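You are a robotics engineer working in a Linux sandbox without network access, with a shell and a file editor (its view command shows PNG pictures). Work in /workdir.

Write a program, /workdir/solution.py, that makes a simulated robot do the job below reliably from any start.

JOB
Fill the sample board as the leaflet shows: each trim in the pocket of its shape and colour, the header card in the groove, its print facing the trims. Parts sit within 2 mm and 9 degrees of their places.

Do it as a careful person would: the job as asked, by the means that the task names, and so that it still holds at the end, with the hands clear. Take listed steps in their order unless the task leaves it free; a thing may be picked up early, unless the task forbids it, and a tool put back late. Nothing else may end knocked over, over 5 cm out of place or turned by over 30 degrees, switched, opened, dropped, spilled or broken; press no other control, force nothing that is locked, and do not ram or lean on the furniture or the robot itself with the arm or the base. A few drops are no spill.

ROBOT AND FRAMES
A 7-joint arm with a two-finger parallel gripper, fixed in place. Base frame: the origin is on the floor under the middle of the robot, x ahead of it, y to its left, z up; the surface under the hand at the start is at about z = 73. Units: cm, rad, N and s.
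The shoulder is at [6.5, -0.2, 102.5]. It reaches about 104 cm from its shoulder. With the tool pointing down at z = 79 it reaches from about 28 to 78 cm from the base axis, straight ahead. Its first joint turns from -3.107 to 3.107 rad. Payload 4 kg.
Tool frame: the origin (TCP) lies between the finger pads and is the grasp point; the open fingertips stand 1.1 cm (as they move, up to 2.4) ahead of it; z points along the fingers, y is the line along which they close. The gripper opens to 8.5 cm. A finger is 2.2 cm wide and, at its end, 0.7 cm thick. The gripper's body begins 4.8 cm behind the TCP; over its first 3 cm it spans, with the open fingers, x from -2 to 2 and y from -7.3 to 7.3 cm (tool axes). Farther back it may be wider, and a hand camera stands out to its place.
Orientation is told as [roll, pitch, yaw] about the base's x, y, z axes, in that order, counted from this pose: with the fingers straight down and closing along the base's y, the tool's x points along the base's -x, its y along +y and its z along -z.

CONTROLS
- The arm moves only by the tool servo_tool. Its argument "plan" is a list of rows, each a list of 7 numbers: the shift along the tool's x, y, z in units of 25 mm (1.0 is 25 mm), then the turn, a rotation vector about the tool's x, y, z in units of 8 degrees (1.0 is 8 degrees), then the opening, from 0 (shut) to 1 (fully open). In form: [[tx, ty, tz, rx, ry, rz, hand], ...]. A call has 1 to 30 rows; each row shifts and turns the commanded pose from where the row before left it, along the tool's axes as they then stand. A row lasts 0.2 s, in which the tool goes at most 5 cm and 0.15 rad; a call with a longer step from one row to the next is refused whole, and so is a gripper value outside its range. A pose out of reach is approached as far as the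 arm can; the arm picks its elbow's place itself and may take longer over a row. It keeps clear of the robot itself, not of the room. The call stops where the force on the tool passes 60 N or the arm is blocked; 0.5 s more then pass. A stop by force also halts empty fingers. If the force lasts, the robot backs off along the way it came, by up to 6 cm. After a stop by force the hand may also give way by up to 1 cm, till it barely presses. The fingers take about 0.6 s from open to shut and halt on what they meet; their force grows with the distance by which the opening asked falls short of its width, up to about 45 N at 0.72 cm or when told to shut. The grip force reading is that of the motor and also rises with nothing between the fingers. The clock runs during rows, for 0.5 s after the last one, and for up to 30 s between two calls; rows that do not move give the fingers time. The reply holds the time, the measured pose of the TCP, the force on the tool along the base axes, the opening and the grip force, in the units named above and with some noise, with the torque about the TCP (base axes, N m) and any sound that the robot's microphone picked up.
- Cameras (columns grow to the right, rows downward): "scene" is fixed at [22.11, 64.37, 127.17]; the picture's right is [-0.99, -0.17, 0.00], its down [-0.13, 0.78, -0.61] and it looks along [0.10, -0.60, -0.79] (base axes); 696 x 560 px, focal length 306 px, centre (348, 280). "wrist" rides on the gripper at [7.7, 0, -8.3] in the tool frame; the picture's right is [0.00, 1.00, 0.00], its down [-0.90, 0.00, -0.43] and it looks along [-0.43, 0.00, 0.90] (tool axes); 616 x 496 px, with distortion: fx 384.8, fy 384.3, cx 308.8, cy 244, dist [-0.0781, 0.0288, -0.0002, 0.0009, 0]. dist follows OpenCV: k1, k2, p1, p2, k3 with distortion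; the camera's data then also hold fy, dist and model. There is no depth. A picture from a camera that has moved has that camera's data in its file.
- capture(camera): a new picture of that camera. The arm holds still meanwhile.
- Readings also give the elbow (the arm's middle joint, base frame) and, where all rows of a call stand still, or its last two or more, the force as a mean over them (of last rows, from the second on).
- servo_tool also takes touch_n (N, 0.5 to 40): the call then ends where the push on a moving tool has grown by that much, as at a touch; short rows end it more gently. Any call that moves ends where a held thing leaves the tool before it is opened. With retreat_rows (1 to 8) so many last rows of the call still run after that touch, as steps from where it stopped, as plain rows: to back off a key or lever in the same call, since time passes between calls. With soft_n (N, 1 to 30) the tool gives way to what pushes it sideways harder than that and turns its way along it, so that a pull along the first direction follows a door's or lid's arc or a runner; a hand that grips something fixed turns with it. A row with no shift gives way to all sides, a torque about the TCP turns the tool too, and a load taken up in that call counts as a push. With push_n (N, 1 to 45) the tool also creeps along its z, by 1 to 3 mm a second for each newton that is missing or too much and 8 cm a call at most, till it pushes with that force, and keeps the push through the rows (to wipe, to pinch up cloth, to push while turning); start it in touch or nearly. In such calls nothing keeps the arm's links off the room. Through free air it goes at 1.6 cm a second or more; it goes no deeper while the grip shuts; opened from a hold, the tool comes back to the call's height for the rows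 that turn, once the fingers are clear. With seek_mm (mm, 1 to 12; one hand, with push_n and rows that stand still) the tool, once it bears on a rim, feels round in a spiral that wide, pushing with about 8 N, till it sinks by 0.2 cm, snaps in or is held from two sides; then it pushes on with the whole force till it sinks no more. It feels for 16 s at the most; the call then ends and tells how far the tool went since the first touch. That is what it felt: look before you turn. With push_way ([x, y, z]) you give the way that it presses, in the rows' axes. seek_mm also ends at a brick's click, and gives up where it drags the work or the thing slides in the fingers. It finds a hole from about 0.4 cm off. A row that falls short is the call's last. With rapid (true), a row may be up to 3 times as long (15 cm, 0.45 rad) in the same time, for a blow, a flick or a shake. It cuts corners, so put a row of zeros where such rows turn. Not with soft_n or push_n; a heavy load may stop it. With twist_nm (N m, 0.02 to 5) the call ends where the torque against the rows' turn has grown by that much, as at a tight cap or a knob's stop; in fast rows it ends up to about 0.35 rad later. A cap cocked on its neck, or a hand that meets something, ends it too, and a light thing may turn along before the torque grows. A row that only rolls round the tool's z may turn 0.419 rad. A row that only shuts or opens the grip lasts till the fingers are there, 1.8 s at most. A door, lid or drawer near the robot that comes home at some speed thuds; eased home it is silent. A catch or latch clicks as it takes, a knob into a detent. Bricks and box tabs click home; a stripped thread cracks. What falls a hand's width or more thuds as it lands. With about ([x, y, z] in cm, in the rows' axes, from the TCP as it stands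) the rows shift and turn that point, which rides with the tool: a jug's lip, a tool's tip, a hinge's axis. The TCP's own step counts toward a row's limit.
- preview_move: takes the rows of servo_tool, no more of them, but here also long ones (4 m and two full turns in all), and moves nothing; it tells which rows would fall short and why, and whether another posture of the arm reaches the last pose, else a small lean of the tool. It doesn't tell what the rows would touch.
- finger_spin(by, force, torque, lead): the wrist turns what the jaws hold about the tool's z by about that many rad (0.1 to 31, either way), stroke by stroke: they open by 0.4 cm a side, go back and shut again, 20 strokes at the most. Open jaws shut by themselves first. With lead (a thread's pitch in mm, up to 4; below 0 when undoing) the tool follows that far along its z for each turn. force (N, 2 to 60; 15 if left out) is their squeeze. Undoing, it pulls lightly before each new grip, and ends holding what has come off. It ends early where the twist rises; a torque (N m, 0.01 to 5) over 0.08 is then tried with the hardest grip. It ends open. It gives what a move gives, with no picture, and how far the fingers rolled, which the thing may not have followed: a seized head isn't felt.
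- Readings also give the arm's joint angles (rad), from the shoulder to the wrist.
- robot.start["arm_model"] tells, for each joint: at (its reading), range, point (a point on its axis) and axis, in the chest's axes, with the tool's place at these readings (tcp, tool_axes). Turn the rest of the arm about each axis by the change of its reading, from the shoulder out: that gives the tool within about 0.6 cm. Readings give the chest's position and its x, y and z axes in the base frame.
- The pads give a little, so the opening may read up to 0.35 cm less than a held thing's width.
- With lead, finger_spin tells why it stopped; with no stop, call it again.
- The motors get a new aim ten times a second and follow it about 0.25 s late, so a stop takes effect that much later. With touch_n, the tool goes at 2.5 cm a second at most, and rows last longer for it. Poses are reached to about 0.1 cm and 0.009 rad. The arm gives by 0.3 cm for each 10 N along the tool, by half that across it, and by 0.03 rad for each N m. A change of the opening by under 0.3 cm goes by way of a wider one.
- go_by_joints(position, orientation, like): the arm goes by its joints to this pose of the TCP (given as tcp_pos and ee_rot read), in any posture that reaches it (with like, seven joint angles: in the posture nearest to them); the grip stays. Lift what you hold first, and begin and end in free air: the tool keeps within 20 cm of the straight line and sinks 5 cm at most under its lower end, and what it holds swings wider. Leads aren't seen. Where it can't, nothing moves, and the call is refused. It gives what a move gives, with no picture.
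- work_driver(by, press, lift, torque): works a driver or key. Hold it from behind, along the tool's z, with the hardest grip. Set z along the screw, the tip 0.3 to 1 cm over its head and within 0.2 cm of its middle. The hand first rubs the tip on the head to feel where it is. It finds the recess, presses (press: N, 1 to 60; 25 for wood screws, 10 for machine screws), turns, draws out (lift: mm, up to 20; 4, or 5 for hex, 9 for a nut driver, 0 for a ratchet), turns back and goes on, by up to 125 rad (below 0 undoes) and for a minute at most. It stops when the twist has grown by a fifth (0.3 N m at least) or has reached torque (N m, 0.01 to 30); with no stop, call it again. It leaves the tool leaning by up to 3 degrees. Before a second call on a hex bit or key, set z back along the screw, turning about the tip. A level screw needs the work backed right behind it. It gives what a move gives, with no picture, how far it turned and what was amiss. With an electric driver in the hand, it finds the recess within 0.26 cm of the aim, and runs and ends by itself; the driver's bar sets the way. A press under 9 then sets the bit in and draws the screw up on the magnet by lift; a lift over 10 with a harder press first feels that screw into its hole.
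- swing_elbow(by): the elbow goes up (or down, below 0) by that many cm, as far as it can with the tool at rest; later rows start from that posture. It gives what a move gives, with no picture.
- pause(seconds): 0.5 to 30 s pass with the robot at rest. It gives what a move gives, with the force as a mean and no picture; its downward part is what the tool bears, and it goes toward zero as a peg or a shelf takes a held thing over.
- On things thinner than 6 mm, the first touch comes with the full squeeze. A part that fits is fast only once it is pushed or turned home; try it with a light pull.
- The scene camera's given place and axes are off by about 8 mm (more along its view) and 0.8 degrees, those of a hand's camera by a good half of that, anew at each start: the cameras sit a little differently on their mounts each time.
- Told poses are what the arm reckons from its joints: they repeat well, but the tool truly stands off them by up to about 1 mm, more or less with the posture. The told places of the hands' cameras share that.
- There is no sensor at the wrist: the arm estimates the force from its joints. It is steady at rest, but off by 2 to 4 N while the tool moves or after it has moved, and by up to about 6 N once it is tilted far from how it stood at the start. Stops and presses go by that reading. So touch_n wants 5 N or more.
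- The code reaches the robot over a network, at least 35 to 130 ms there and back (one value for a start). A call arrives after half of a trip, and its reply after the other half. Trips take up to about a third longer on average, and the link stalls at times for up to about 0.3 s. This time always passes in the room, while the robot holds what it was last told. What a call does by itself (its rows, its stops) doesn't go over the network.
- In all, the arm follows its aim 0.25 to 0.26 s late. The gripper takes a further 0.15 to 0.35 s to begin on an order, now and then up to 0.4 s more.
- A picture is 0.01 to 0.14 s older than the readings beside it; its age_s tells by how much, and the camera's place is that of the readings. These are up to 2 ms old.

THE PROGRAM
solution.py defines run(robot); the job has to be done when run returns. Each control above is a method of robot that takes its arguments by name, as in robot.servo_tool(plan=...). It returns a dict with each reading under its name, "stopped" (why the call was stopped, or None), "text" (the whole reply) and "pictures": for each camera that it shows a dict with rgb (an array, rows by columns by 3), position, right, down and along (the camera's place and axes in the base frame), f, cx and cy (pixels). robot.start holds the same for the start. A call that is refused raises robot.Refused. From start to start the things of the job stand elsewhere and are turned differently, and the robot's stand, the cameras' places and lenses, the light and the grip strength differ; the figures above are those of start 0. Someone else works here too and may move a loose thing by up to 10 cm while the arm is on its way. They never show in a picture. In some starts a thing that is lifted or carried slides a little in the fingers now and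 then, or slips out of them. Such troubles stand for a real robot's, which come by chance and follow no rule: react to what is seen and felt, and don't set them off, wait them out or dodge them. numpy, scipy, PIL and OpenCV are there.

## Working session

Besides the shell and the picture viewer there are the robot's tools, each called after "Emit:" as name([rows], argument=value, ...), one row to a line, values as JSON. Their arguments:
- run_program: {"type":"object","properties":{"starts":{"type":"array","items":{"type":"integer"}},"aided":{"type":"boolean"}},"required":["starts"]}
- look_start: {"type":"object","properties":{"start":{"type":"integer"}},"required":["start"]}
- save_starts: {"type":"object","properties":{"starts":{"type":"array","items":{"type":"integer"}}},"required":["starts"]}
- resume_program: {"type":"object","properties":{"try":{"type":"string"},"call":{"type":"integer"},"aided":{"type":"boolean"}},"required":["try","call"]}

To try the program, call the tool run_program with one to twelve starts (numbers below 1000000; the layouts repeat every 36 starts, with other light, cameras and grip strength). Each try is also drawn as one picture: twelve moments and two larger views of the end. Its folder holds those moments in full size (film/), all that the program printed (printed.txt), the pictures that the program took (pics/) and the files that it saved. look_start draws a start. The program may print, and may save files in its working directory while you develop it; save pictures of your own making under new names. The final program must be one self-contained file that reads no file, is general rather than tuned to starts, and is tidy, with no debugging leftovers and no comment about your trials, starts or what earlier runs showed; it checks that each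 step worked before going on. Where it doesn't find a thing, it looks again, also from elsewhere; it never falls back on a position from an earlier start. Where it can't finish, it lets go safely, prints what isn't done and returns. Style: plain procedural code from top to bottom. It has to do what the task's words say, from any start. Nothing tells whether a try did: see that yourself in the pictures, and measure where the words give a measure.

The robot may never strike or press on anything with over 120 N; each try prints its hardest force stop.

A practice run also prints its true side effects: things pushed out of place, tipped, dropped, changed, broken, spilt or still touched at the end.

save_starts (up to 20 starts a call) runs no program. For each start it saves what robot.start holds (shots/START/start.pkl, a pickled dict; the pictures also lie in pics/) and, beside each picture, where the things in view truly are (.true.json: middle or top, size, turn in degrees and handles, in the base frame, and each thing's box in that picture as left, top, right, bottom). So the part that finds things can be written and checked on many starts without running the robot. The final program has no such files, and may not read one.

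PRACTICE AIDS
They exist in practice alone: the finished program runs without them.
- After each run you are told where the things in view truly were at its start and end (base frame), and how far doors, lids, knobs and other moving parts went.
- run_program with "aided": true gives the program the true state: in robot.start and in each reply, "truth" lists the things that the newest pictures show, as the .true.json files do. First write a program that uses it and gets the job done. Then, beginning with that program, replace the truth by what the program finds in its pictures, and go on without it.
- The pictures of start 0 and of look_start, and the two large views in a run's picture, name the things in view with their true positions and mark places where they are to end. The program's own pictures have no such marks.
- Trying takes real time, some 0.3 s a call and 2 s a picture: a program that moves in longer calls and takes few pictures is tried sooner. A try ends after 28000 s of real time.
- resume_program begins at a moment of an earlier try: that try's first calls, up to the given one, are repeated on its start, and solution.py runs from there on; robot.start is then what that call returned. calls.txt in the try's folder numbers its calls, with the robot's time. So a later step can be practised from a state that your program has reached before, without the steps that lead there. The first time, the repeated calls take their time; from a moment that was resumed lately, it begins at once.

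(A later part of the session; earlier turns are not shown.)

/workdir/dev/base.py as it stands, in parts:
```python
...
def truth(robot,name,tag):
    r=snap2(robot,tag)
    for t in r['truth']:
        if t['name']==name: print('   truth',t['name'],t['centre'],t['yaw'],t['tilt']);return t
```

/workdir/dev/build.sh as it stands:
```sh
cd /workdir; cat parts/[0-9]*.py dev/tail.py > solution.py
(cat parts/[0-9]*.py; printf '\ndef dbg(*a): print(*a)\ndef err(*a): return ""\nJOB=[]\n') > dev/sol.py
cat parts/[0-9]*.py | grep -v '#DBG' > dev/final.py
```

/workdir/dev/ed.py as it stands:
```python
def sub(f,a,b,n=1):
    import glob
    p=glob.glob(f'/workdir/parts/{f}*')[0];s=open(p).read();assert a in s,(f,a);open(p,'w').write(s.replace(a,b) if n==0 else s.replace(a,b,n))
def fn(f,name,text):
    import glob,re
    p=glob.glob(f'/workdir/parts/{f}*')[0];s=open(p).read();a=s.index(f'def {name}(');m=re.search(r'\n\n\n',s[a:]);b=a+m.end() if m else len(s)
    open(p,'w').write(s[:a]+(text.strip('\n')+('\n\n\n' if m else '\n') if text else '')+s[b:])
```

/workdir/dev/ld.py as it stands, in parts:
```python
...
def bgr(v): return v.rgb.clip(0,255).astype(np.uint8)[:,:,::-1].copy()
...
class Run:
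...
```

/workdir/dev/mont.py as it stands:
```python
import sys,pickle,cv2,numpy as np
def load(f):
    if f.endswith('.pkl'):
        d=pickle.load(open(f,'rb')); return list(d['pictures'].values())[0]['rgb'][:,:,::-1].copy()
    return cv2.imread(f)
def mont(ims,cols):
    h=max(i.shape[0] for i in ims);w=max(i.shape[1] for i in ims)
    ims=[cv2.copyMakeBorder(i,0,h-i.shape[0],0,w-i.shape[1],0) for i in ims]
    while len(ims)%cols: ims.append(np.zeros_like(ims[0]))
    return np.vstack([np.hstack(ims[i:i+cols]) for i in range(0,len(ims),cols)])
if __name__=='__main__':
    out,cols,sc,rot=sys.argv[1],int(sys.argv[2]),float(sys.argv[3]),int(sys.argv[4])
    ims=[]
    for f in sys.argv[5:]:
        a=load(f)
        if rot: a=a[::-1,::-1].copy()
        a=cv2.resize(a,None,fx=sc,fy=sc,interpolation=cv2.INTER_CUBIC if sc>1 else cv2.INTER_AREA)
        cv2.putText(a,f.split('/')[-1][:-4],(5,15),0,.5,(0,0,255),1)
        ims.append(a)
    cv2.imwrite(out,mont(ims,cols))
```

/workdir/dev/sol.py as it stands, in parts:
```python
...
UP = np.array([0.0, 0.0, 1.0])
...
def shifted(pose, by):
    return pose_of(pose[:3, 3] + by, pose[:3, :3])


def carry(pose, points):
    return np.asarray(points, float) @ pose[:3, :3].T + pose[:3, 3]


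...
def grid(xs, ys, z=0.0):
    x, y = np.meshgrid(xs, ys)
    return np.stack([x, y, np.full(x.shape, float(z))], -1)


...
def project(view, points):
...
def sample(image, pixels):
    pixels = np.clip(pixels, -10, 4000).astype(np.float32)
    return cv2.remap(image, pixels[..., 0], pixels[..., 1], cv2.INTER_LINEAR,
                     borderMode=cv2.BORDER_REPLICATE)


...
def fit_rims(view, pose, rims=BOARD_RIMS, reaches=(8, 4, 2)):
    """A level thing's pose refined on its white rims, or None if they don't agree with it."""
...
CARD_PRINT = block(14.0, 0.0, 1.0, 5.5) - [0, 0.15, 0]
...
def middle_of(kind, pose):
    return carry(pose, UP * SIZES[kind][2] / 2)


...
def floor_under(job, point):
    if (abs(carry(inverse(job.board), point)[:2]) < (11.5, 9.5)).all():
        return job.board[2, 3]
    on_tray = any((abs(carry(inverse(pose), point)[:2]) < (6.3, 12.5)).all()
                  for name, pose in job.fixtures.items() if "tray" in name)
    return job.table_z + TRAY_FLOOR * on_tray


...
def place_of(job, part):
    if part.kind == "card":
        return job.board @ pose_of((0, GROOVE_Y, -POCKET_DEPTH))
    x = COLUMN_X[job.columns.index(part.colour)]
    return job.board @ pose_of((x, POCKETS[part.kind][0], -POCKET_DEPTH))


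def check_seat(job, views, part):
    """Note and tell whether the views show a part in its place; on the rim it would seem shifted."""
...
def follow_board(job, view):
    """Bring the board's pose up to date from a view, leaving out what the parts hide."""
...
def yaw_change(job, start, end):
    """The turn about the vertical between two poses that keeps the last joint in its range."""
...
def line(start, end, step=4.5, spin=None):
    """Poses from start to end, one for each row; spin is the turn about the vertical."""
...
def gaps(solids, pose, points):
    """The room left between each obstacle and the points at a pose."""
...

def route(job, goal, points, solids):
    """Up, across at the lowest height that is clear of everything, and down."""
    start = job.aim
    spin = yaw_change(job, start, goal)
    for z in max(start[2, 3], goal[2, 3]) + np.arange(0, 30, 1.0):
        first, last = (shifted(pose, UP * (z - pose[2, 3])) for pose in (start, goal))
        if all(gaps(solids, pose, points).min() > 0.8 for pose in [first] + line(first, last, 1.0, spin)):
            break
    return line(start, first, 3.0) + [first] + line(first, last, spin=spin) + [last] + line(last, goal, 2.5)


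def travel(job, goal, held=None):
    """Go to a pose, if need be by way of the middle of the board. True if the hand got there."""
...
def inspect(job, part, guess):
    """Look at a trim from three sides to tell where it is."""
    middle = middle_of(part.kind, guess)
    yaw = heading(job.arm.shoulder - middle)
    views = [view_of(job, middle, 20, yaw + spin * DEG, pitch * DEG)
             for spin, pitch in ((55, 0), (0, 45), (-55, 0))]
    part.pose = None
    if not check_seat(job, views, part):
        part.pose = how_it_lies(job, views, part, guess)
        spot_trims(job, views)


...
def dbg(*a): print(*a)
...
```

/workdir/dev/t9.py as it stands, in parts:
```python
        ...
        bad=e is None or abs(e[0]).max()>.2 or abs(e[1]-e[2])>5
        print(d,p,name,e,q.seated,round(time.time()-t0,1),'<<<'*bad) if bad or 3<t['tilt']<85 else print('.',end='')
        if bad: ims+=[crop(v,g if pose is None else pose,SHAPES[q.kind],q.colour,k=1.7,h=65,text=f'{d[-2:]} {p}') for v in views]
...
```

```bash
cd /workdir/dev && sed -i "s/'<<<'\*bad/t['centre'],middle_of(q.kind,g),'<<<'*int(bad)/" t9.py && timeout 560 python t9.py 007_start3 007_start7
```

```text
007_start3 419 yellow twin lock None False 0.1 [48.6, -1.4, 75.7] [48.64 -1.24 75.49] <<<
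.007_start3 478 green twin lock (array([0.11, 0.09, 0.  ]), 74, 72) False 0.5 [48.1, -6.7, 75.4] [48.28 -6.58 75.24] 
007_start3 485 green twin lock (array([ 0.11,  0.12, -0.03]), 75, 72) False 0.5 [48.1, -6.8, 75.4] [48.26 -6.66 75.24] 
.........007_start3 1184 blue buckle None False 0.0 [41.2, -12.1, 75.0] [ 41.3 -12.   74.8] <<<
...........007_start7 500 blue twin lock None False 0.0 [53.5, 22.3, 75.7] [53.52 22.43 75.58] <<<
007_start7 831 blue buckle None False 0.0 [48.2, 17.0, 75.0] [48.26 17.16 74.85] <<<
.007_start7 1667 yellow buckle (array([-0.09,  0.13,  0.08]), 7, 0) False 0.3 [40.8, 24.8, 75.0] [40.71 24.93 75.26] <<<
.007_start7 1701 blue buckle None False 0.0 [48.4, 17.2, 75.0] [48.39 17.29 74.87] <<<
007_start7 2460 yellow buckle (array([-0.06,  0.26, -0.  ]), 0, 0) True 0.0 [40.8, 24.7, 75.0] [40.74 24.81 75.26] <<<
007_start7 2761 green buckle (array([-0.09,  0.13,  0.42]), 15, 0) False 0.4 [44.8, 21.1, 75.0] [44.78 21.23 75.25] <<<
```

View /workdir/v/a.png

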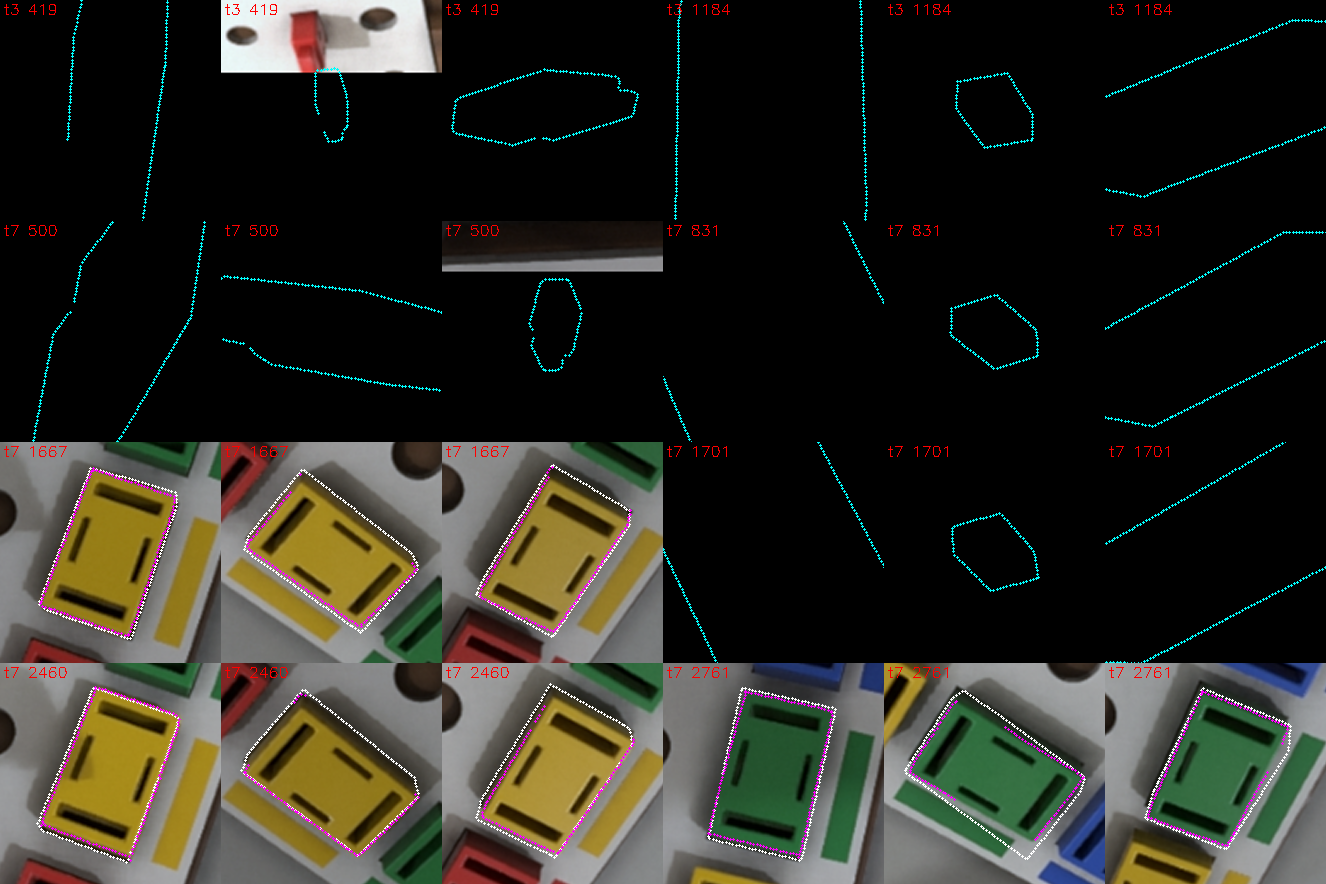

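```bash
cd /workdir/dev && python - <<'E'
from ed import *
sub('70','''    part.pose = None
    if not check_seat(job, views, part):''','''    part.pose, part.seated = guess, False
    if floor_under(job, middle) == job.board[2, 3]:
        follow_board(job, views[1])
    part.pose = None
    if not check_seat(job, views, part):''')
fn('60','route','''
def route(job, goal, points, solids):
    """Up above any trim, across on the lowest line that is clear of everything, and down."""
    start = job.aim
    spin = yaw_change(job, start, goal)
    for z in job.table_z + np.arange(3.6, 35):
        first, last = (shifted(pose, UP * max(z - carry(pose, points[:, :3])[:, 2].min(), 0))
                       for pose in (start, goal))
        if all(gaps(solids, pose, points).min() > 0.8 for pose in [first] + line(first, last, 1.0, spin)):
            break
    return line(start, first, 3.0) + [first] + line(first, last, spin=spin) + [last] + line(last, goal, 2.5)
''')
E
sh build.sh; cat > show.sh <<'E'
# compact digest of a run: only what is unusual
for d in /workdir/runs/$1; do echo "== $d"; python /workdir/dev/digest.py $d $2; done
E
cat > digest.py <<'E'
import sys,re
L=open(sys.argv[1]+'/dbg.txt').read().split('\n');full=len(sys.argv)>2
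num=lambda s:[float(x) for x in re.findall(r'-?\d+\.\d*',s)]
blocks=[[]]
for l in L:
    if ' PLAN ' in l or (' find card' in l and not any('find card' in x for x in blocks[-1])): blocks.append([])
    if l: blocks[-1].append(re.sub(r'\s+',' ',l).replace('[ ','[').replace(' ]',']'))
clean=0
for b in blocks:
    odd=[]
    for l in b:
        k=l.split()[2];n=num(l)
        if k=='STOP': bad='changed by' not in l
        elif k=='see': bad=n[0]<.6 or max(map(abs,n[1:3]))>.25
        elif k=='held': bad=n[0]<.45 or abs(n[1])>.08 and n[2]<.94
        elif k=='sunk': bad=abs(n[2])>.13 or 'again' in l
        elif k=='seat?': bad=n[0]>0 and (n[0]<.65 or (n[1]**2+n[2]**2)**.5>.14)
        elif k=='board': bad='None' in l or max(map(abs,n[:3]))>.25
        elif k=='find': bad=n[0]<.6
        elif k=='top': bad='None' in l
        elif k=='calib': bad=n[-1]>.4
        elif k=='card': bad=n[3]<.4
        else: bad=k not in('PLAN','closed','spot','face','end','rubbed')
        if bad: odd.append(l)
    if ' PLAN ' in b[0] and not any('seat?' in l for l in b) and not odd: odd=['(cut short)']
    if odd or full:
        print(b[0][:120])
        for l in (b[1:] if full else odd): print('    '+l[:125])
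    else: clean+=1
print('clean blocks',clean,'last',L[-2][:40])
E
sh show.sh 009_start3 | head -30
```

```text
== /workdir/runs/009_start3
c34 p14 PLAN red drum lock 66.100 [18.294 -6.324 -1.4] 1.000 (True 1.667 1.800 0.000)
    c46 p18 low err [-0.03 0.05 -0.12] tilt 0
c49 p19 PLAN yellow drum lock 92.200 [-23.987 -15.893 -1.827] 1.000 (True 1.094 1.800 0.000)
    c61 p23 low err [0.02 0.01 -0.11] tilt 0
c64 p24 PLAN green drum lock 113.800 [1.237 -17.39 -1.802] 1.000 (True 1.794 1.800 -10.000)
    c66 p25 see 0.000 [0. 0.] 0.000 err [-4.79 -5.91 -0.09] tilt 0
c66 p25 PLAN green drum lock 117.700 [-4.613 -12.641 -1.802] 1.000 (True 1.501 1.800 0.000)
    c71 p27 see 0.452 [-0.018 0.014] 0.000 err [-0.04 -0.01 -0.09] tilt 0
    c78 p29 low err [-0.03 -0.06 -0.11] tilt 0
    c81 p30 seat? green drum lock 0.561 [0.009 0.062] 0.000
c81 p30 PLAN blue drum lock 137.500 [23.192 -9.076 -1.389] 1.000 (True 1.666 1.800 0.000)
    c93 p34 low err [0.01 0. -0.11] tilt 0
c96 p35 PLAN red twin lock 158.700 [-17.844 -19.15 -1.771] 1.000 (True 1.689 2.600 10.000)
    c108 p39 low err [-0.05 0.01 -0.12] tilt 0
c111 p40 PLAN yellow twin lock 182.400 [-30.724 18.167 -1.842] 1.000 (True 1.191 2.600 0.000)
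    c123 p44 low err [0.02 0.02 -0.06] tilt 0
c126 p45 PLAN green twin lock 208.500 [-29.337 5.35 -1.826] 1.000 (True 16.192 2.600 10.000)
    c128 p46 see 0.546 [-0.048 -0.086] 0.740 err [0.02 0.02 -0.09] tilt 0
    c131 p47 see 0.000 [0. 0.] 0.000 err [0.02 0.02 -0.09] tilt 0
    c140 p51 inspect 0.550 0.596 [0. 0. 1.] [-0.048 0.298 0.953] err [0. 0.01 -0.09] tilt 0 err [-0.01 0.17 -0.17] tilt 0
c140 p51 PLAN green twin lock 235.600 [-29.246 5.282 -1.826] 1.000 (True 3.733 2.600 10.000)
    c142 p52 see 0.546 [0.014 0.005] 0.068 err [0.01 0.02 -0.09] tilt 0
    c145 p53 see 0.000 [0. 0.] 0.000 err [0.01 0.02 -0.09] tilt 0
    c154 p57 inspect 0.545 0.602 [0. 0. 1.] [0. -0.308 0.951] err [0.01 0.02 -0.09] tilt 0 err [0.01 0.2 -0.17] tilt 0
c154 p57 PLAN green twin lock 263.700 [-29.255 5.289 -1.826] 1.000 (True 3.843 2.600 10.000)
    c156 p58 see 0.551 [-0.02 0.004] 0.150 err [-0.01 0.03 -0.09] tilt 0
    c159 p59 see 0.132 [0.012 -0.005] 1.200 err [-0. 0.02 -0.09] tilt 0
    c168 p63 inspect 0.569 0.611 [0. 0. 1.] [0.057 -0.289 0.956] err [0. 0.04 -0.09] tilt 0 err [-0.01 0.19 -0.23] tilt 0
c168 p63 PLAN green twin lock 291.800 [-29.27 5.286 -1.826] 1.000 (True 3.813 2.600 10.000)Exception ignored on flushing sys.stdout:
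BrokenPipeError: [Errno 32] Broken pipe
```

Emit:
run_program(starts=[3,7,9,14], aided=true)

```text
start 3: the program ran to its end; ended at 916 s after 451 calls; force stops 0; side effects: none; picture: runs/010_start3/film.png
truly, at the start (base frame, cm): red buckle middle [32.0, -11.8, 73.6], turned -78.0 degrees; yellow buckle middle [30.0, 4.7, 73.6], turned 7.0 degrees; green buckle middle [37.5, 29.3, 73.6], turned -100.0 degrees; blue buckle middle [47.6, -30.2, 74.0], turned 152.0 degrees; red bell end middle [65.7, -28.8, 74.0], turned 54.0 degrees; yellow bell end middle [44.4, 18.4, 74.4], turned -23.0 degrees; green bell end middle [66.2, 22.8, 74.0], turned -177.0 degrees; blue bell end middle [33.5, -31.3, 74.0], turned 51.0 degrees; red twin lock middle [28.1, 13.8, 74.3], turned -2.0 degrees; yellow twin lock middle [65.4, 26.6, 74.3], turned 31.0 degrees; green twin lock middle [52.6, 25.2, 74.3], turned 177.0 degrees; blue twin lock middle [29.4, -26.2, 74.3], turned -179.0 degrees; red drum lock middle [40.9, -22.3, 74.8], turned 76.0 degrees; yellow drum lock middle [31.3, 20.0, 74.4], turned -72.0 degrees; green drum lock middle [29.8, -5.2, 74.4], turned -148.0 degrees; blue drum lock middle [38.1, -27.2, 74.8], turned 64.0 degrees
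truly, at the end (base frame, cm): red buckle middle [41.2, 4.1, 75.0], turned -91.0 degrees; yellow buckle middle [41.2, -1.3, 75.0], turned 90.0 degrees; green buckle middle [41.2, -6.7, 75.0], turned -90.0 degrees; blue buckle middle [41.3, -12.1, 75.0], turned 90.0 degrees; red bell end middle [45.2, 4.1, 75.4], turned 130.0 degrees; yellow bell end middle [45.2, -1.3, 75.4], turned -27.0 degrees; green bell end middle [45.2, -6.7, 75.4], turned -176.0 degrees; blue bell end middle [45.3, -12.2, 75.4], turned 51.0 degrees; red twin lock middle [48.7, 4.1, 75.7], turned 90.0 degrees; yellow twin lock middle [48.7, -1.3, 75.7], turned -90.0 degrees; green twin lock middle [48.7, -6.7, 75.7], turned -90.0 degrees; blue twin lock middle [48.7, -12.2, 75.7], turned -90.0 degrees; red drum lock middle [52.2, 4.1, 75.8], turned 76.0 degrees; yellow drum lock middle [52.3, -1.3, 75.8], turned -72.0 degrees; green drum lock middle [52.2, -6.7, 75.8], turned -149.0 degrees; blue drum lock middle [52.3, -12.1, 75.8], turned 64.0 degrees
Not done: the header card is not in its place.
real 495 cpu 30

start 7: the program ran to its end; ended at 850 s after 439 calls; force stops 0; side effects: none; picture: runs/010_start7/film.png
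truly, at the start (base frame, cm): red buckle middle [56.7, 8.4, 74.0], turned -128.0 degrees; yellow buckle middle [37.3, 43.6, 74.0], turned 144.0 degrees; green buckle middle [19.0, 33.6, 73.6], turned 104.0 degrees; blue buckle middle [48.8, 2.6, 73.6], turned -31.0 degrees; red bell end middle [60.7, 0.3, 74.0], turned -54.0 degrees; yellow bell end middle [42.6, 9.9, 74.0], turned 44.0 degrees; blue bell end middle [66.4, 29.3, 74.0], turned 10.0 degrees; red twin lock middle [15.8, 41.0, 74.3], turned 155.0 degrees; yellow twin lock middle [30.4, 22.0, 74.3], turned 82.0 degrees; green twin lock middle [35.8, 17.9, 74.3], turned 20.0 degrees; blue twin lock middle [82.1, 23.3, 74.3], turned 76.0 degrees; red drum lock middle [68.4, 32.6, 74.4], turned 46.0 degrees; yellow drum lock middle [47.2, 50.9, 74.4], turned 135.0 degrees; green drum lock middle [75.7, 14.7, 74.4], turned -179.0 degrees; blue drum lock middle [67.8, 17.9, 74.8], turned -63.0 degrees; header card middle [58.9, 38.7, 76.5], turned -56.0 degrees
truly, at the end (base frame, cm): red buckle middle [36.9, 28.5, 75.0], turned -45.0 degrees; yellow buckle middle [40.7, 24.7, 75.0], turned 135.0 degrees; green buckle middle [44.5, 20.9, 75.0], turned 136.0 degrees; blue buckle middle [48.3, 17.1, 75.0], turned -45.0 degrees; red bell end middle [39.6, 31.4, 75.4], turned 6.0 degrees; yellow bell end middle [43.5, 27.6, 75.4], turned 44.0 degrees; green bell end middle [47.4, 23.7, 75.4], turned -3.0 degrees; blue bell end middle [51.1, 19.9, 75.4], turned -20.0 degrees; red twin lock middle [42.1, 33.8, 75.7], turned 135.0 degrees; yellow twin lock middle [46.0, 30.0, 75.7], turned 135.0 degrees; green twin lock middle [49.8, 26.2, 75.7], turned -45.0 degrees; blue twin lock middle [53.6, 22.3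, 75.7], turned 135.0 degrees; red drum lock middle [44.6, 36.3, 75.8], turned -179.0 degrees; yellow drum lock middle [48.4, 32.5, 75.8], turned 135.0 degrees; green drum lock middle [52.2, 28.7, 75.8], turned -90.0 degrees; blue drum lock middle [56.1, 24.9, 75.8], turned -63.0 degrees
real 476 cpu 25

start 9: the program ran to its end; ended at 707 s after 373 calls; force stops 0; side effects: none; picture: runs/010_start9/film.png
truly, at the start (base frame, cm): red buckle middle [67.9, 29.1, 73.6], turned 132.0 degrees; yellow buckle middle [35.1, 63.9, 73.6], turned -41.0 degrees; green buckle middle [27.6, 21.8, 73.6], turned 141.0 degrees; blue buckle middle [79.9, 23.0, 73.6], turned -117.0 degrees; red bell end middle [33.3, 14.7, 74.0], turned 158.0 degrees; yellow bell end middle [26.3, 33.7, 74.4], turned 125.0 degrees; green bell end middle [49.8, 49.8, 74.0], turned 174.0 degrees; blue bell end middle [65.7, 3.3, 74.0], turned -11.0 degrees; red twin lock middle [17.3, 38.4, 74.3], turned -125.0 degrees; yellow twin lock middle [40.0, 15.8, 74.3], turned -123.0 degrees; green twin lock middle [31.5, 33.2, 74.7], turned -16.0 degrees; blue twin lock middle [72.4, 25.5, 74.3], turned 109.0 degrees; red drum lock middle [67.5, 22.4, 74.8], turned 63.0 degrees; yellow drum lock middle [41.8, 44.3, 74.8], turned 31.0 degrees; green drum lock middle [54.4, -0.9, 73.9], turned -45.0 degrees; blue drum lock middle [62.0, 38.5, 74.4], turned -21.0 degrees
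truly, at the end (base frame, cm): red buckle middle [36.9, 28.6, 75.0], turned -45.0 degrees; yellow buckle middle [40.8, 24.7, 75.0], turned -45.0 degrees; green buckle middle [44.6, 21.0, 75.0], turned 136.0 degrees; blue buckle middle [48.5, 17.1, 75.0], turned 135.0 degrees; red bell end middle [39.7, 31.4, 75.4], turned 159.0 degrees; yellow bell end middle [43.6, 27.6, 75.4], turned 54.0 degrees; green bell end middle [47.4, 23.8, 75.4], turned 99.0 degrees; blue bell end middle [51.3, 20.0, 75.4], turned 50.0 degrees; red twin lock middle [42.2, 33.9, 75.7], turned 135.0 degrees; yellow twin lock middle [46.1, 30.1, 75.7], turned 135.0 degrees; green twin lock middle [49.9, 26.3, 75.7], turned -45.0 degrees; blue twin lock middle [53.7, 22.5, 75.7], turned 135.0 degrees; red drum lock middle [44.7, 36.4, 75.8], turned 63.0 degrees; yellow drum lock middle [48.5, 32.6, 75.8], turned 31.0 degrees; green drum lock middle [52.3, 28.7, 75.8], turned -41.0 degrees; blue drum lock middle [56.2, 25.0, 75.8], turned 129.0 degrees
real 384 cpu 26

start 14: the program ran to its end; ended at 712 s after 381 calls; force stops 0; side effects: none; picture: runs/010_start14/film.png
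truly, at the start (base frame, cm): red buckle middle [31.4, -44.1, 73.6], turned -60.0 degrees; yellow buckle middle [46.4, -1.2, 74.0], turned 73.0 degrees; green buckle middle [32.1, -10.6, 73.6], turned -95.0 degrees; blue buckle middle [74.5, -42.3, 73.6], turned -139.0 degrees; red bell end middle [53.8, -49.4, 74.0], turned 64.0 degrees; green bell end middle [65.0, 12.9, 74.0], turned -163.0 degrees; blue bell end middle [45.1, -38.9, 74.4], turned -150.0 degrees; red twin lock middle [30.7, 7.6, 74.3], turned -16.0 degrees; yellow twin lock middle [64.0, 4.9, 73.6], turned -84.0 degrees; green twin lock middle [62.8, -7.1, 74.3], turned -147.0 degrees; blue twin lock middle [57.3, -41.6, 74.7], turned 78.0 degrees; red drum lock middle [66.9, -42.5, 74.4], turned -94.0 degrees; yellow drum lock middle [31.9, -16.7, 74.4], turned -169.0 degrees; green drum lock middle [46.9, -44.6, 74.8], turned -11.0 degrees; blue drum lock middle [57.9, -48.5, 74.4], turned 117.0 degrees; header card middle [61.6, -19.8, 76.5], turned -99.0 degrees
truly, at the end (base frame, cm): red buckle middle [41.2, -11.0, 75.0], turned -90.0 degrees; yellow buckle middle [41.3, -16.4, 75.0], turned 90.0 degrees; green buckle middle [41.3, -21.8, 75.0], turned -90.0 degrees; blue buckle middle [41.3, -27.1, 75.0], turned -91.0 degrees; red bell end middle [45.3, -11.0, 75.4], turned 108.0 degrees; yellow bell end middle [45.3, -16.3, 75.4], turned -161.0 degrees; green bell end middle [45.3, -21.8, 75.4], turned -163.0 degrees; blue bell end middle [45.3, -27.2, 75.4], turned -150.0 degrees; red twin lock middle [48.8, -10.9, 75.7], turned 90.0 degrees; yellow twin lock middle [48.8, -16.3, 75.7], turned 90.0 degrees; green twin lock middle [48.7, -21.8, 75.7], turned -90.0 degrees;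 blue twin lock middle [48.8, -27.1, 75.7], turned 90.0 degrees; red drum lock middle [52.2, -10.9, 75.8], turned -96.0 degrees; yellow drum lock middle [52.3, -16.4, 75.8], turned -169.0 degrees; green drum lock middle [52.3, -21.8, 75.8], turned -11.0 degrees; blue drum lock middle [52.3, -27.2, 75.8], turned -169.0 degrees
real 388 cpu 25
```

```bash
cd /workdir/dev && sh show.sh '010_start[37]'
```

```text
== /workdir/runs/010_start3
c61 p22 PLAN green drum lock 112.500 [1.229 -17.445 -1.821] 1.000 (True 1.811 1.800 -10.000)
    c63 p23 see 0.000 [0. 0.] 0.000 err [2.18 5.7 -0.07] tilt 0
c147 p47 PLAN red bell end 254.700 [24.76 18.52 -1.802] 1.000 (True 1.473 1.500 0.000)
    c155 p50 held 0.468 0.250 0.843 err [-0.04 -0.05 0.2] tilt 6
c161 p51 PLAN yellow bell end 278.300 [-22.433 -2.817 -1.43] 1.000 (True 1.355 1.500 0.000)
    c169 p54 held 0.672 0.558 0.854 err [0.03 -0.11 0.34] tilt 7
c217 p67 PLAN yellow buckle 362.300 [-8.817 -17.151 -1.822] 1.000 (True 3.025 2.700 -10.000)
    c245 p78 inspect [1.022 0.945 0.95 1.024 0.946 0.951] [0. 0. 1.] err [0.01 0.03 -0.07] tilt 0
c276 p87 find card 0.913 [0.016 0.043 -0.024] err [0.02 -0.1 -0.05] tilt 0
    c289 p90 sunk [0. 0.042 0.335] [-0.2, 0.4, 1.6]
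    c292 p90 sunk again [-0.01 -0.098 0.335] [-1.3, 0.5, 1.5]
    c297 p91 sunk [-0.002 0.021 0.289] [-0.7, 0.9, 1.2]
    c301 p91 sunk again [-0.042 -0.049 0.289] [-1.9, 1.5, 1.2]
    c306 p92 sunk [-0.012 0.001 0.339] [-1.4, 1.3, 2.5]
    c309 p92 sunk again [-0.002 -0.019 0.339] [-1.1, 1.1, 2.8]
    c314 p93 sunk [-0.007 -0.004 0.299] [-0.7, 0.7, 2.7]
    c319 p93 sunk again [0.003 -0.014 0.299] [1.0, 1.2, 1.3]
    c324 p94 find card 0.505 [0.087 -0.081 -0.008] err [-5.98 -0.46 0.9] tilt 0
    c324 p94 seat? header card 0.370 [0.143 -0.035] 0.479
    c337 p97 sunk [0.016 0.058 0.278] [0.2, -0.1, 3.4]
    c340 p97 sunk again [0.006 -0.082 0.258] [-0.2, 1.0, 2.3]
    c345 p98 sunk [-0.017 -0.002 0.249] [-0.7, 0.3, 1.7]
    c349 p98 sunk again [-0.017 0.028 0.229] [0.3, 0.4, 1.2]
    c354 p99 sunk [-0.01 -0.027 0.212] [-1.3, 0.8, 1.6]
    c359 p100 find card 0.496 [0.181 -0.153 0.] err [-5.83 -0.43 0.79] tilt 0
    c361 p101 find card 0.347 [0.176 -0.175 0.038] err [-5.74 -0.42 0.62] tilt 0
    c363 p102 find card 0.404 [-0.058 -0.154 -0.016] err [-4.9 -2.25 -0.05] tilt 0
    c366 p103 find card 0.000 [0. 0. 0.] err [-7.09 -2.43 -0.02] tilt 0
    c373 p106 find card 0.000 [0. 0. 0.] err [-1.53 -1.66 -0.02] tilt 0
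    c376 p107 find card 0.280 [-0.09 -0.041 -0.035] err [-5.84 -0.39 0.58] tilt 0
    c378 p108 seat? header card 0.361 [0.212 0.128] 1.920
    c381 p109 top edge None
    c383 p110 find card 0.252 [-0.194 0.187 0.028] err [-5.75 -0.28 -0.] tilt 0
    c386 p111 find card 0.498 [-0.095 0.078 -0.025] err [-6.06 -0.33 0.59] tilt 0
    c388 p112 seat? header card 0.421 [0.222 0.024] 1.831
    c391 p113 top edge None
    c393 p114 find card 0.288 [-0.12 0.23 0.03] err [-5.71 -0.27 -0.] tilt 0
    c396 p115 find card 0.285 [-0.051 -0.082 -0.025] err [-5.9 -0.4 0.72] tilt 0
    c398 p116 seat? header card 0.495 [0.212 0.061] 1.864
    c401 p117 top edge None
    c403 p118 find card 0.297 [-0.155 0.295 0.028] err [-5.73 -0.26 0.02] tilt 0
    c406 p119 find card 0.263 [-0.014 -0.104 -0.012] err [-5.84 -0.42 0.71] tilt 0
    c408 p120 seat? header card 0.481 [0.211 0.065] 1.853
    c411 p121 top edge None
    c413 p122 find card 0.253 [-0.155 0.27 0.032] err [-5.71 -0.23 -0.01] tilt 0
    c416 p123 find card 0.415 [0.011 -0.114 -0.008] err [-5.87 -0.41 0.7] tilt 0
    c418 p124 seat? header card 0.166 [0.11 0.214] 0.447
    c421 p125 top edge None
    c424 p126 find card 0.351 [-0.019 0.054 0.035] err [-5.53 -0.25 0.02] tilt 0
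    c426 p127 find card 0.281 [0.135 -0.045 -0.025] err [-5.89 -0.42 0.67] tilt 0
    c428 p128 find card 0.372 [-0.009 -0.139 -0.002] err [-4.79 -2.33 -0.02] tilt 0
    c431 p129 find card 0.000 [0. 0. 0.] err [-7.31 -2.7 -0.02] tilt 0
    c433 p130 seat? green twin lock 0.720 [-0.419 0.206] 0.803
    c438 p132 find card 0.000 [0. 0. 0.] err [-1.57 -1.93 -0.02] tilt 0
    c441 p133 find card 0.334 [0.161 -0.148 0.] err [-5.75 -0.41 0.61] tilt 0
    c443 p134 find card 0.375 [-0.027 -0.44 0.002] err [-4.81 -2.45 -0.02] tilt 0
    c446 p135 find card 0.000 [0. 0. 0.] err [-7.25 -2.72 -0.02] tilt 0
    c448 p136 seat? green twin lock 0.707 [-0.425 0.219] 0.596
    c448 p136 seat? yellow bell end 0.635 [-0.075 0.011] 0.000
clean blocks 14 last c451 p137 seat? green twin lock 0.848 [-
== /workdir/runs/010_start7
c60 p22 PLAN green drum lock 118.200 [29.153 11.742 -1.823] 1.000 (True 1.612 1.800 10.000)
    c68 p25 held 0.750 -0.102 0.895 err [0. 0.05 -0.09] tilt 0
c159 p50 PLAN yellow bell end 282.400 [9.2 -15.107 -1.808] 1.000 (True 1.363 1.500 0.000)
    c167 p53 held 0.448 -0.014 0.812 err [0.04 -0.04 -0.09] tilt 0
c173 p54 PLAN green bell end 303.500 [-32.065 18.75 -1.811] 1.000 (True 1.370 1.500 0.000)
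    c178 p56 see 0.494 [-0.031 -0.041] 0.000 err [-0.05 -0.03 -0.05] tilt 0
c260 p79 find card 0.977 [0.009 0.03 -0.025] err [-0.01 -0.03 -0.03] tilt 0
    c273 p82 sunk [-0.008 0.028 0.231] [-0.9, -0.1, 0.5]
    c276 p82 sunk again [0.012 -0.012 0.251] [-0.7, 1.2, 0.3]
    c281 p83 sunk [-0.04 0.039 0.239] [-1.1, 0.3, 0.5]
    c285 p83 sunk again [0.02 -0.001 0.239] [-0.3, -0.8, -0.2]
    c287 p84 top edge None
    c290 p84 sunk [-0.02 -0.026 0.224] [-0.3, 0.4, 0.4]
    c293 p84 sunk again [0.01 -0.006 0.224] [-2.1, 1.1, 0.0]
    c295 p85 top edge None
    c298 p85 sunk [-0.001 0.006 0.206] [-0.8, -0.2, 0.2]
    c302 p86 seat? header card 0.567 [0.246 0.222] 3.647
    c318 p90 seat? header card 0.899 [-0.143 -0.156] 0.338
    c334 p94 seat? header card 0.903 [-0.155 -0.208] 0.231
    c350 p98 board ([-0.013 -0.02 0.284] -0.086)
    c350 p98 seat? header card 0.902 [-0.234 -0.368] 0.177
    c359 p101 board ([0.014 0.005 -0.267] 0.081)
    c366 p102 seat? header card 0.898 [-0.054 -0.222] 0.121
    c378 p105 sunk [-0.031 -0.014 0.549] [-2.3, 0.0, 1.1]
    c381 p105 sunk again [-0.021 0.036 0.319] [-1.2, -0.2, 1.6]
    c383 p106 top edge None
    c386 p106 sunk [0.016 -0.071 0.304] [-1.6, -0.1, 0.3]
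    c390 p106 sunk again [-0.004 -0.011 0.294] [-1.8, -0.7, 0.0]
    c392 p107 top edge None
    c395 p107 sunk [-0.014 0. 0.303] [-1.0, 0.3, 0.6]
    c398 p107 sunk again [-0.014 0. 0.303] [-1.3, -0.9, 0.2]
    c400 p108 top edge None
    c403 p108 sunk [-0.009 -0.015 0.284] [-0.5, 0.3, 0.2]
    c408 p108 sunk again [0.061 -0.015 0.314] [-1.5, -0.9, -0.5]
    c412 p109 seat? green buckle 0.841 [-0.151 -0.009] 0.394
    c418 p111 find card 0.595 [0.189 0.223 0.004] err [-6.02 -5.77 0.94] tilt 0
    c418 p111 board None
    c418 p111 seat? header card 0.479 [0.313 0.312] 3.697
    c434 p115 seat? header card 0.851 [-0.097 -0.132] 0.212
    c436 p116 seat? green buckle 0.805 [-0.16 -0.005] 0.447
clean blocks 14 last c439 p117 board ([0.023 0.026 0.03 ] -0.
```

```bash
cd /workdir/dev && cat > t10.py <<'E'
from ld import *
ims=[]
for d,p in (('010_start3',87),('010_start3',91),('010_start3',94),('010_start7',84),('010_start7',86),('010_start7',90)):
    R=Run(d);job,v=R(p);im=bgr(v);c=job.parts[-1]
    for P,col in((place_of(job,c),(0,255,0)),):
        for x in project(v,carry(P,CARD_PRINT)): cv2.circle(im,tuple(x.round().astype(int)),2,col,-1)
    ims.append(cv2.resize(im,None,fx=.75,fy=.75));print(d,p,v.truth.get('header card'),v.truth.get('sample board'),middle_of('card',place_of(job,c)))
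cv2.imwrite('../v/a.png',mont(ims,3))
for d in ('010_start3','010_start7','010_start9','010_start14'):
    R=Run(d);last=None
    for p,i in enumerate(R.cap):
        if not p: continue
        t={x['name']:x for x in R.L[i][2]['truth']}.get('header card')
        if t and (t['centre'],t['tilt'])!=last: last=(t['centre'],t['tilt']);print(d,p,t['centre'],t['tilt'],t['yaw'],t['foot_top_z'])
E
python t10.py
```

```text
010_start3 87 None None [55.59 -4.05 77.08]
010_start3 91 None None [55.65 -4.02 77.08]
010_start3 94 None None [55.63 -4.05 77.11]
010_start7 84 None None [52.76 33.01 77.12]
010_start7 86 None None [52.79 33.02 77.13]
010_start7 90 None None [52.76 33.05 77.1 ]
010_start3 2 [61.6, -3.8, 76.5] 0 -93.0 [73.8, 79.3]
010_start7 1 [58.9, 38.7, 76.5] 0 -56.0 [73.8, 79.3]
010_start7 81 [58.8, 38.7, 76.5] 0 -55.0 [73.8, 79.3]
010_start9 2 [56.2, 36.7, 76.5] 0 -41.0 [73.8, 79.3]
010_start14 1 [61.6, -19.8, 76.5] 0 -99.0 [73.8, 79.3]
010_start14 102 [61.5, -19.8, 76.5] 0 -99.0 [73.8, 79.3]
```

View /workdir/v/a.png

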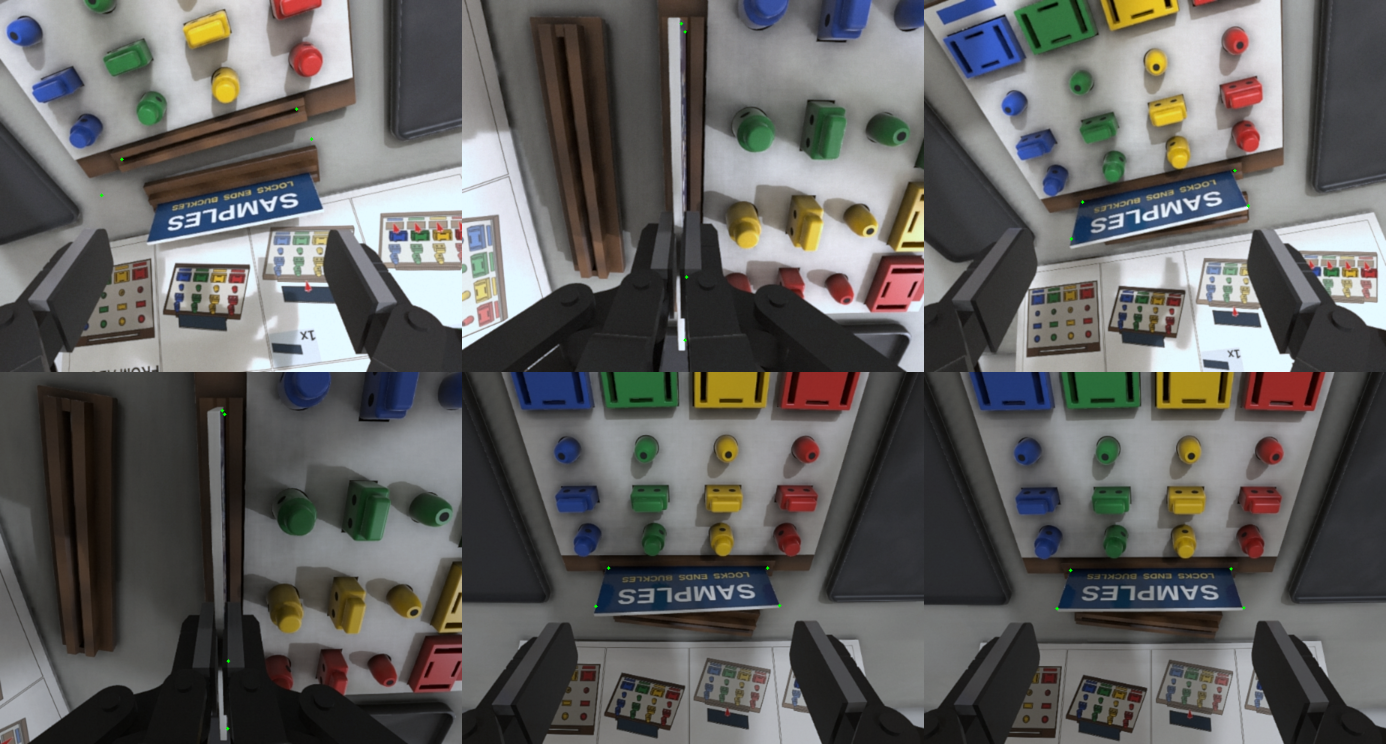

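```bash
cd /workdir/dev && cat > t11.py <<'E'
from ld import *
ims=[]
def rect(v,pose,xs,ys,z,plane='xy',gain=1.8,marks=()):
    g=grid(xs,ys,z)
    if plane=='xz': g=g[...,[0,2,1]]
    im=(sample(v.rgb,project(v,carry(pose,g)))*gain).clip(0,255).astype(np.uint8)[:,:,::-1].copy()
    for x,y in marks: cv2.circle(im,(int(round((x-xs[0])/(xs[1]-xs[0]))),int(round((y-ys[0])/(ys[1]-ys[0])))),2,(0,255,0),-1)
    return im
if __name__=='__main__':
  xs=np.arange(-8.5,8.5,.025)
  for d,p in (('010_start3',87),('010_start7',79),('010_start3',3),('010_start3',5)):
    R=Run(d);job,v=R(p);j2=R(80)[0];v.pose=v.tool@j2.mount;B=fit_rims(v,j2.board)
    if B is None: B=j2.board
    ims.append(rect(v,B,xs,np.arange(10,6.8,-.025),.6,gain=2.5,marks=[(a,8.4+b) for a in(-7,7) for b in(-.15,.15)]))
  A=np.vstack([np.hstack(ims[:2]),np.hstack(ims[2:])]);ims=[]
  for d,p in (('010_start3',94),('010_start3',100),('010_start7',86),('010_start7',90),('010_start3',133),('010_start7',115)):
    R=Run(d);job,v=R(p);follow_board(job,v)
    ims.append(rect(v,place_of(job,job.parts[-1]),xs,np.arange(6.5,0,-.025),-.15,'xz',gain=1.5,marks=[(a,b) for a in(-7,7) for b in(1,5.5)]))
  cv2.imwrite('../v/a.png',np.vstack([A]+[np.hstack(ims[i:i+2]) for i in(0,2,4)]))
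E
python t11.py
```

```text
board (array([ 0.04, -0.01,  0.01]), -0.09890562938046517)
board (array([ 0.03, -0.03,  0.04]), 0.009723619283281259)
board (array([-0.02, -0.03,  0.1 ]), -0.1325772015165641)
board (array([ 0.05, -0.05,  0.09]), -0.15298191252182122)
board (array([0.06, 0.06, 0.  ]), -0.0822160419220558)
board (array([-0.03, -0.07,  0.07]), -0.04102377536314859)
```

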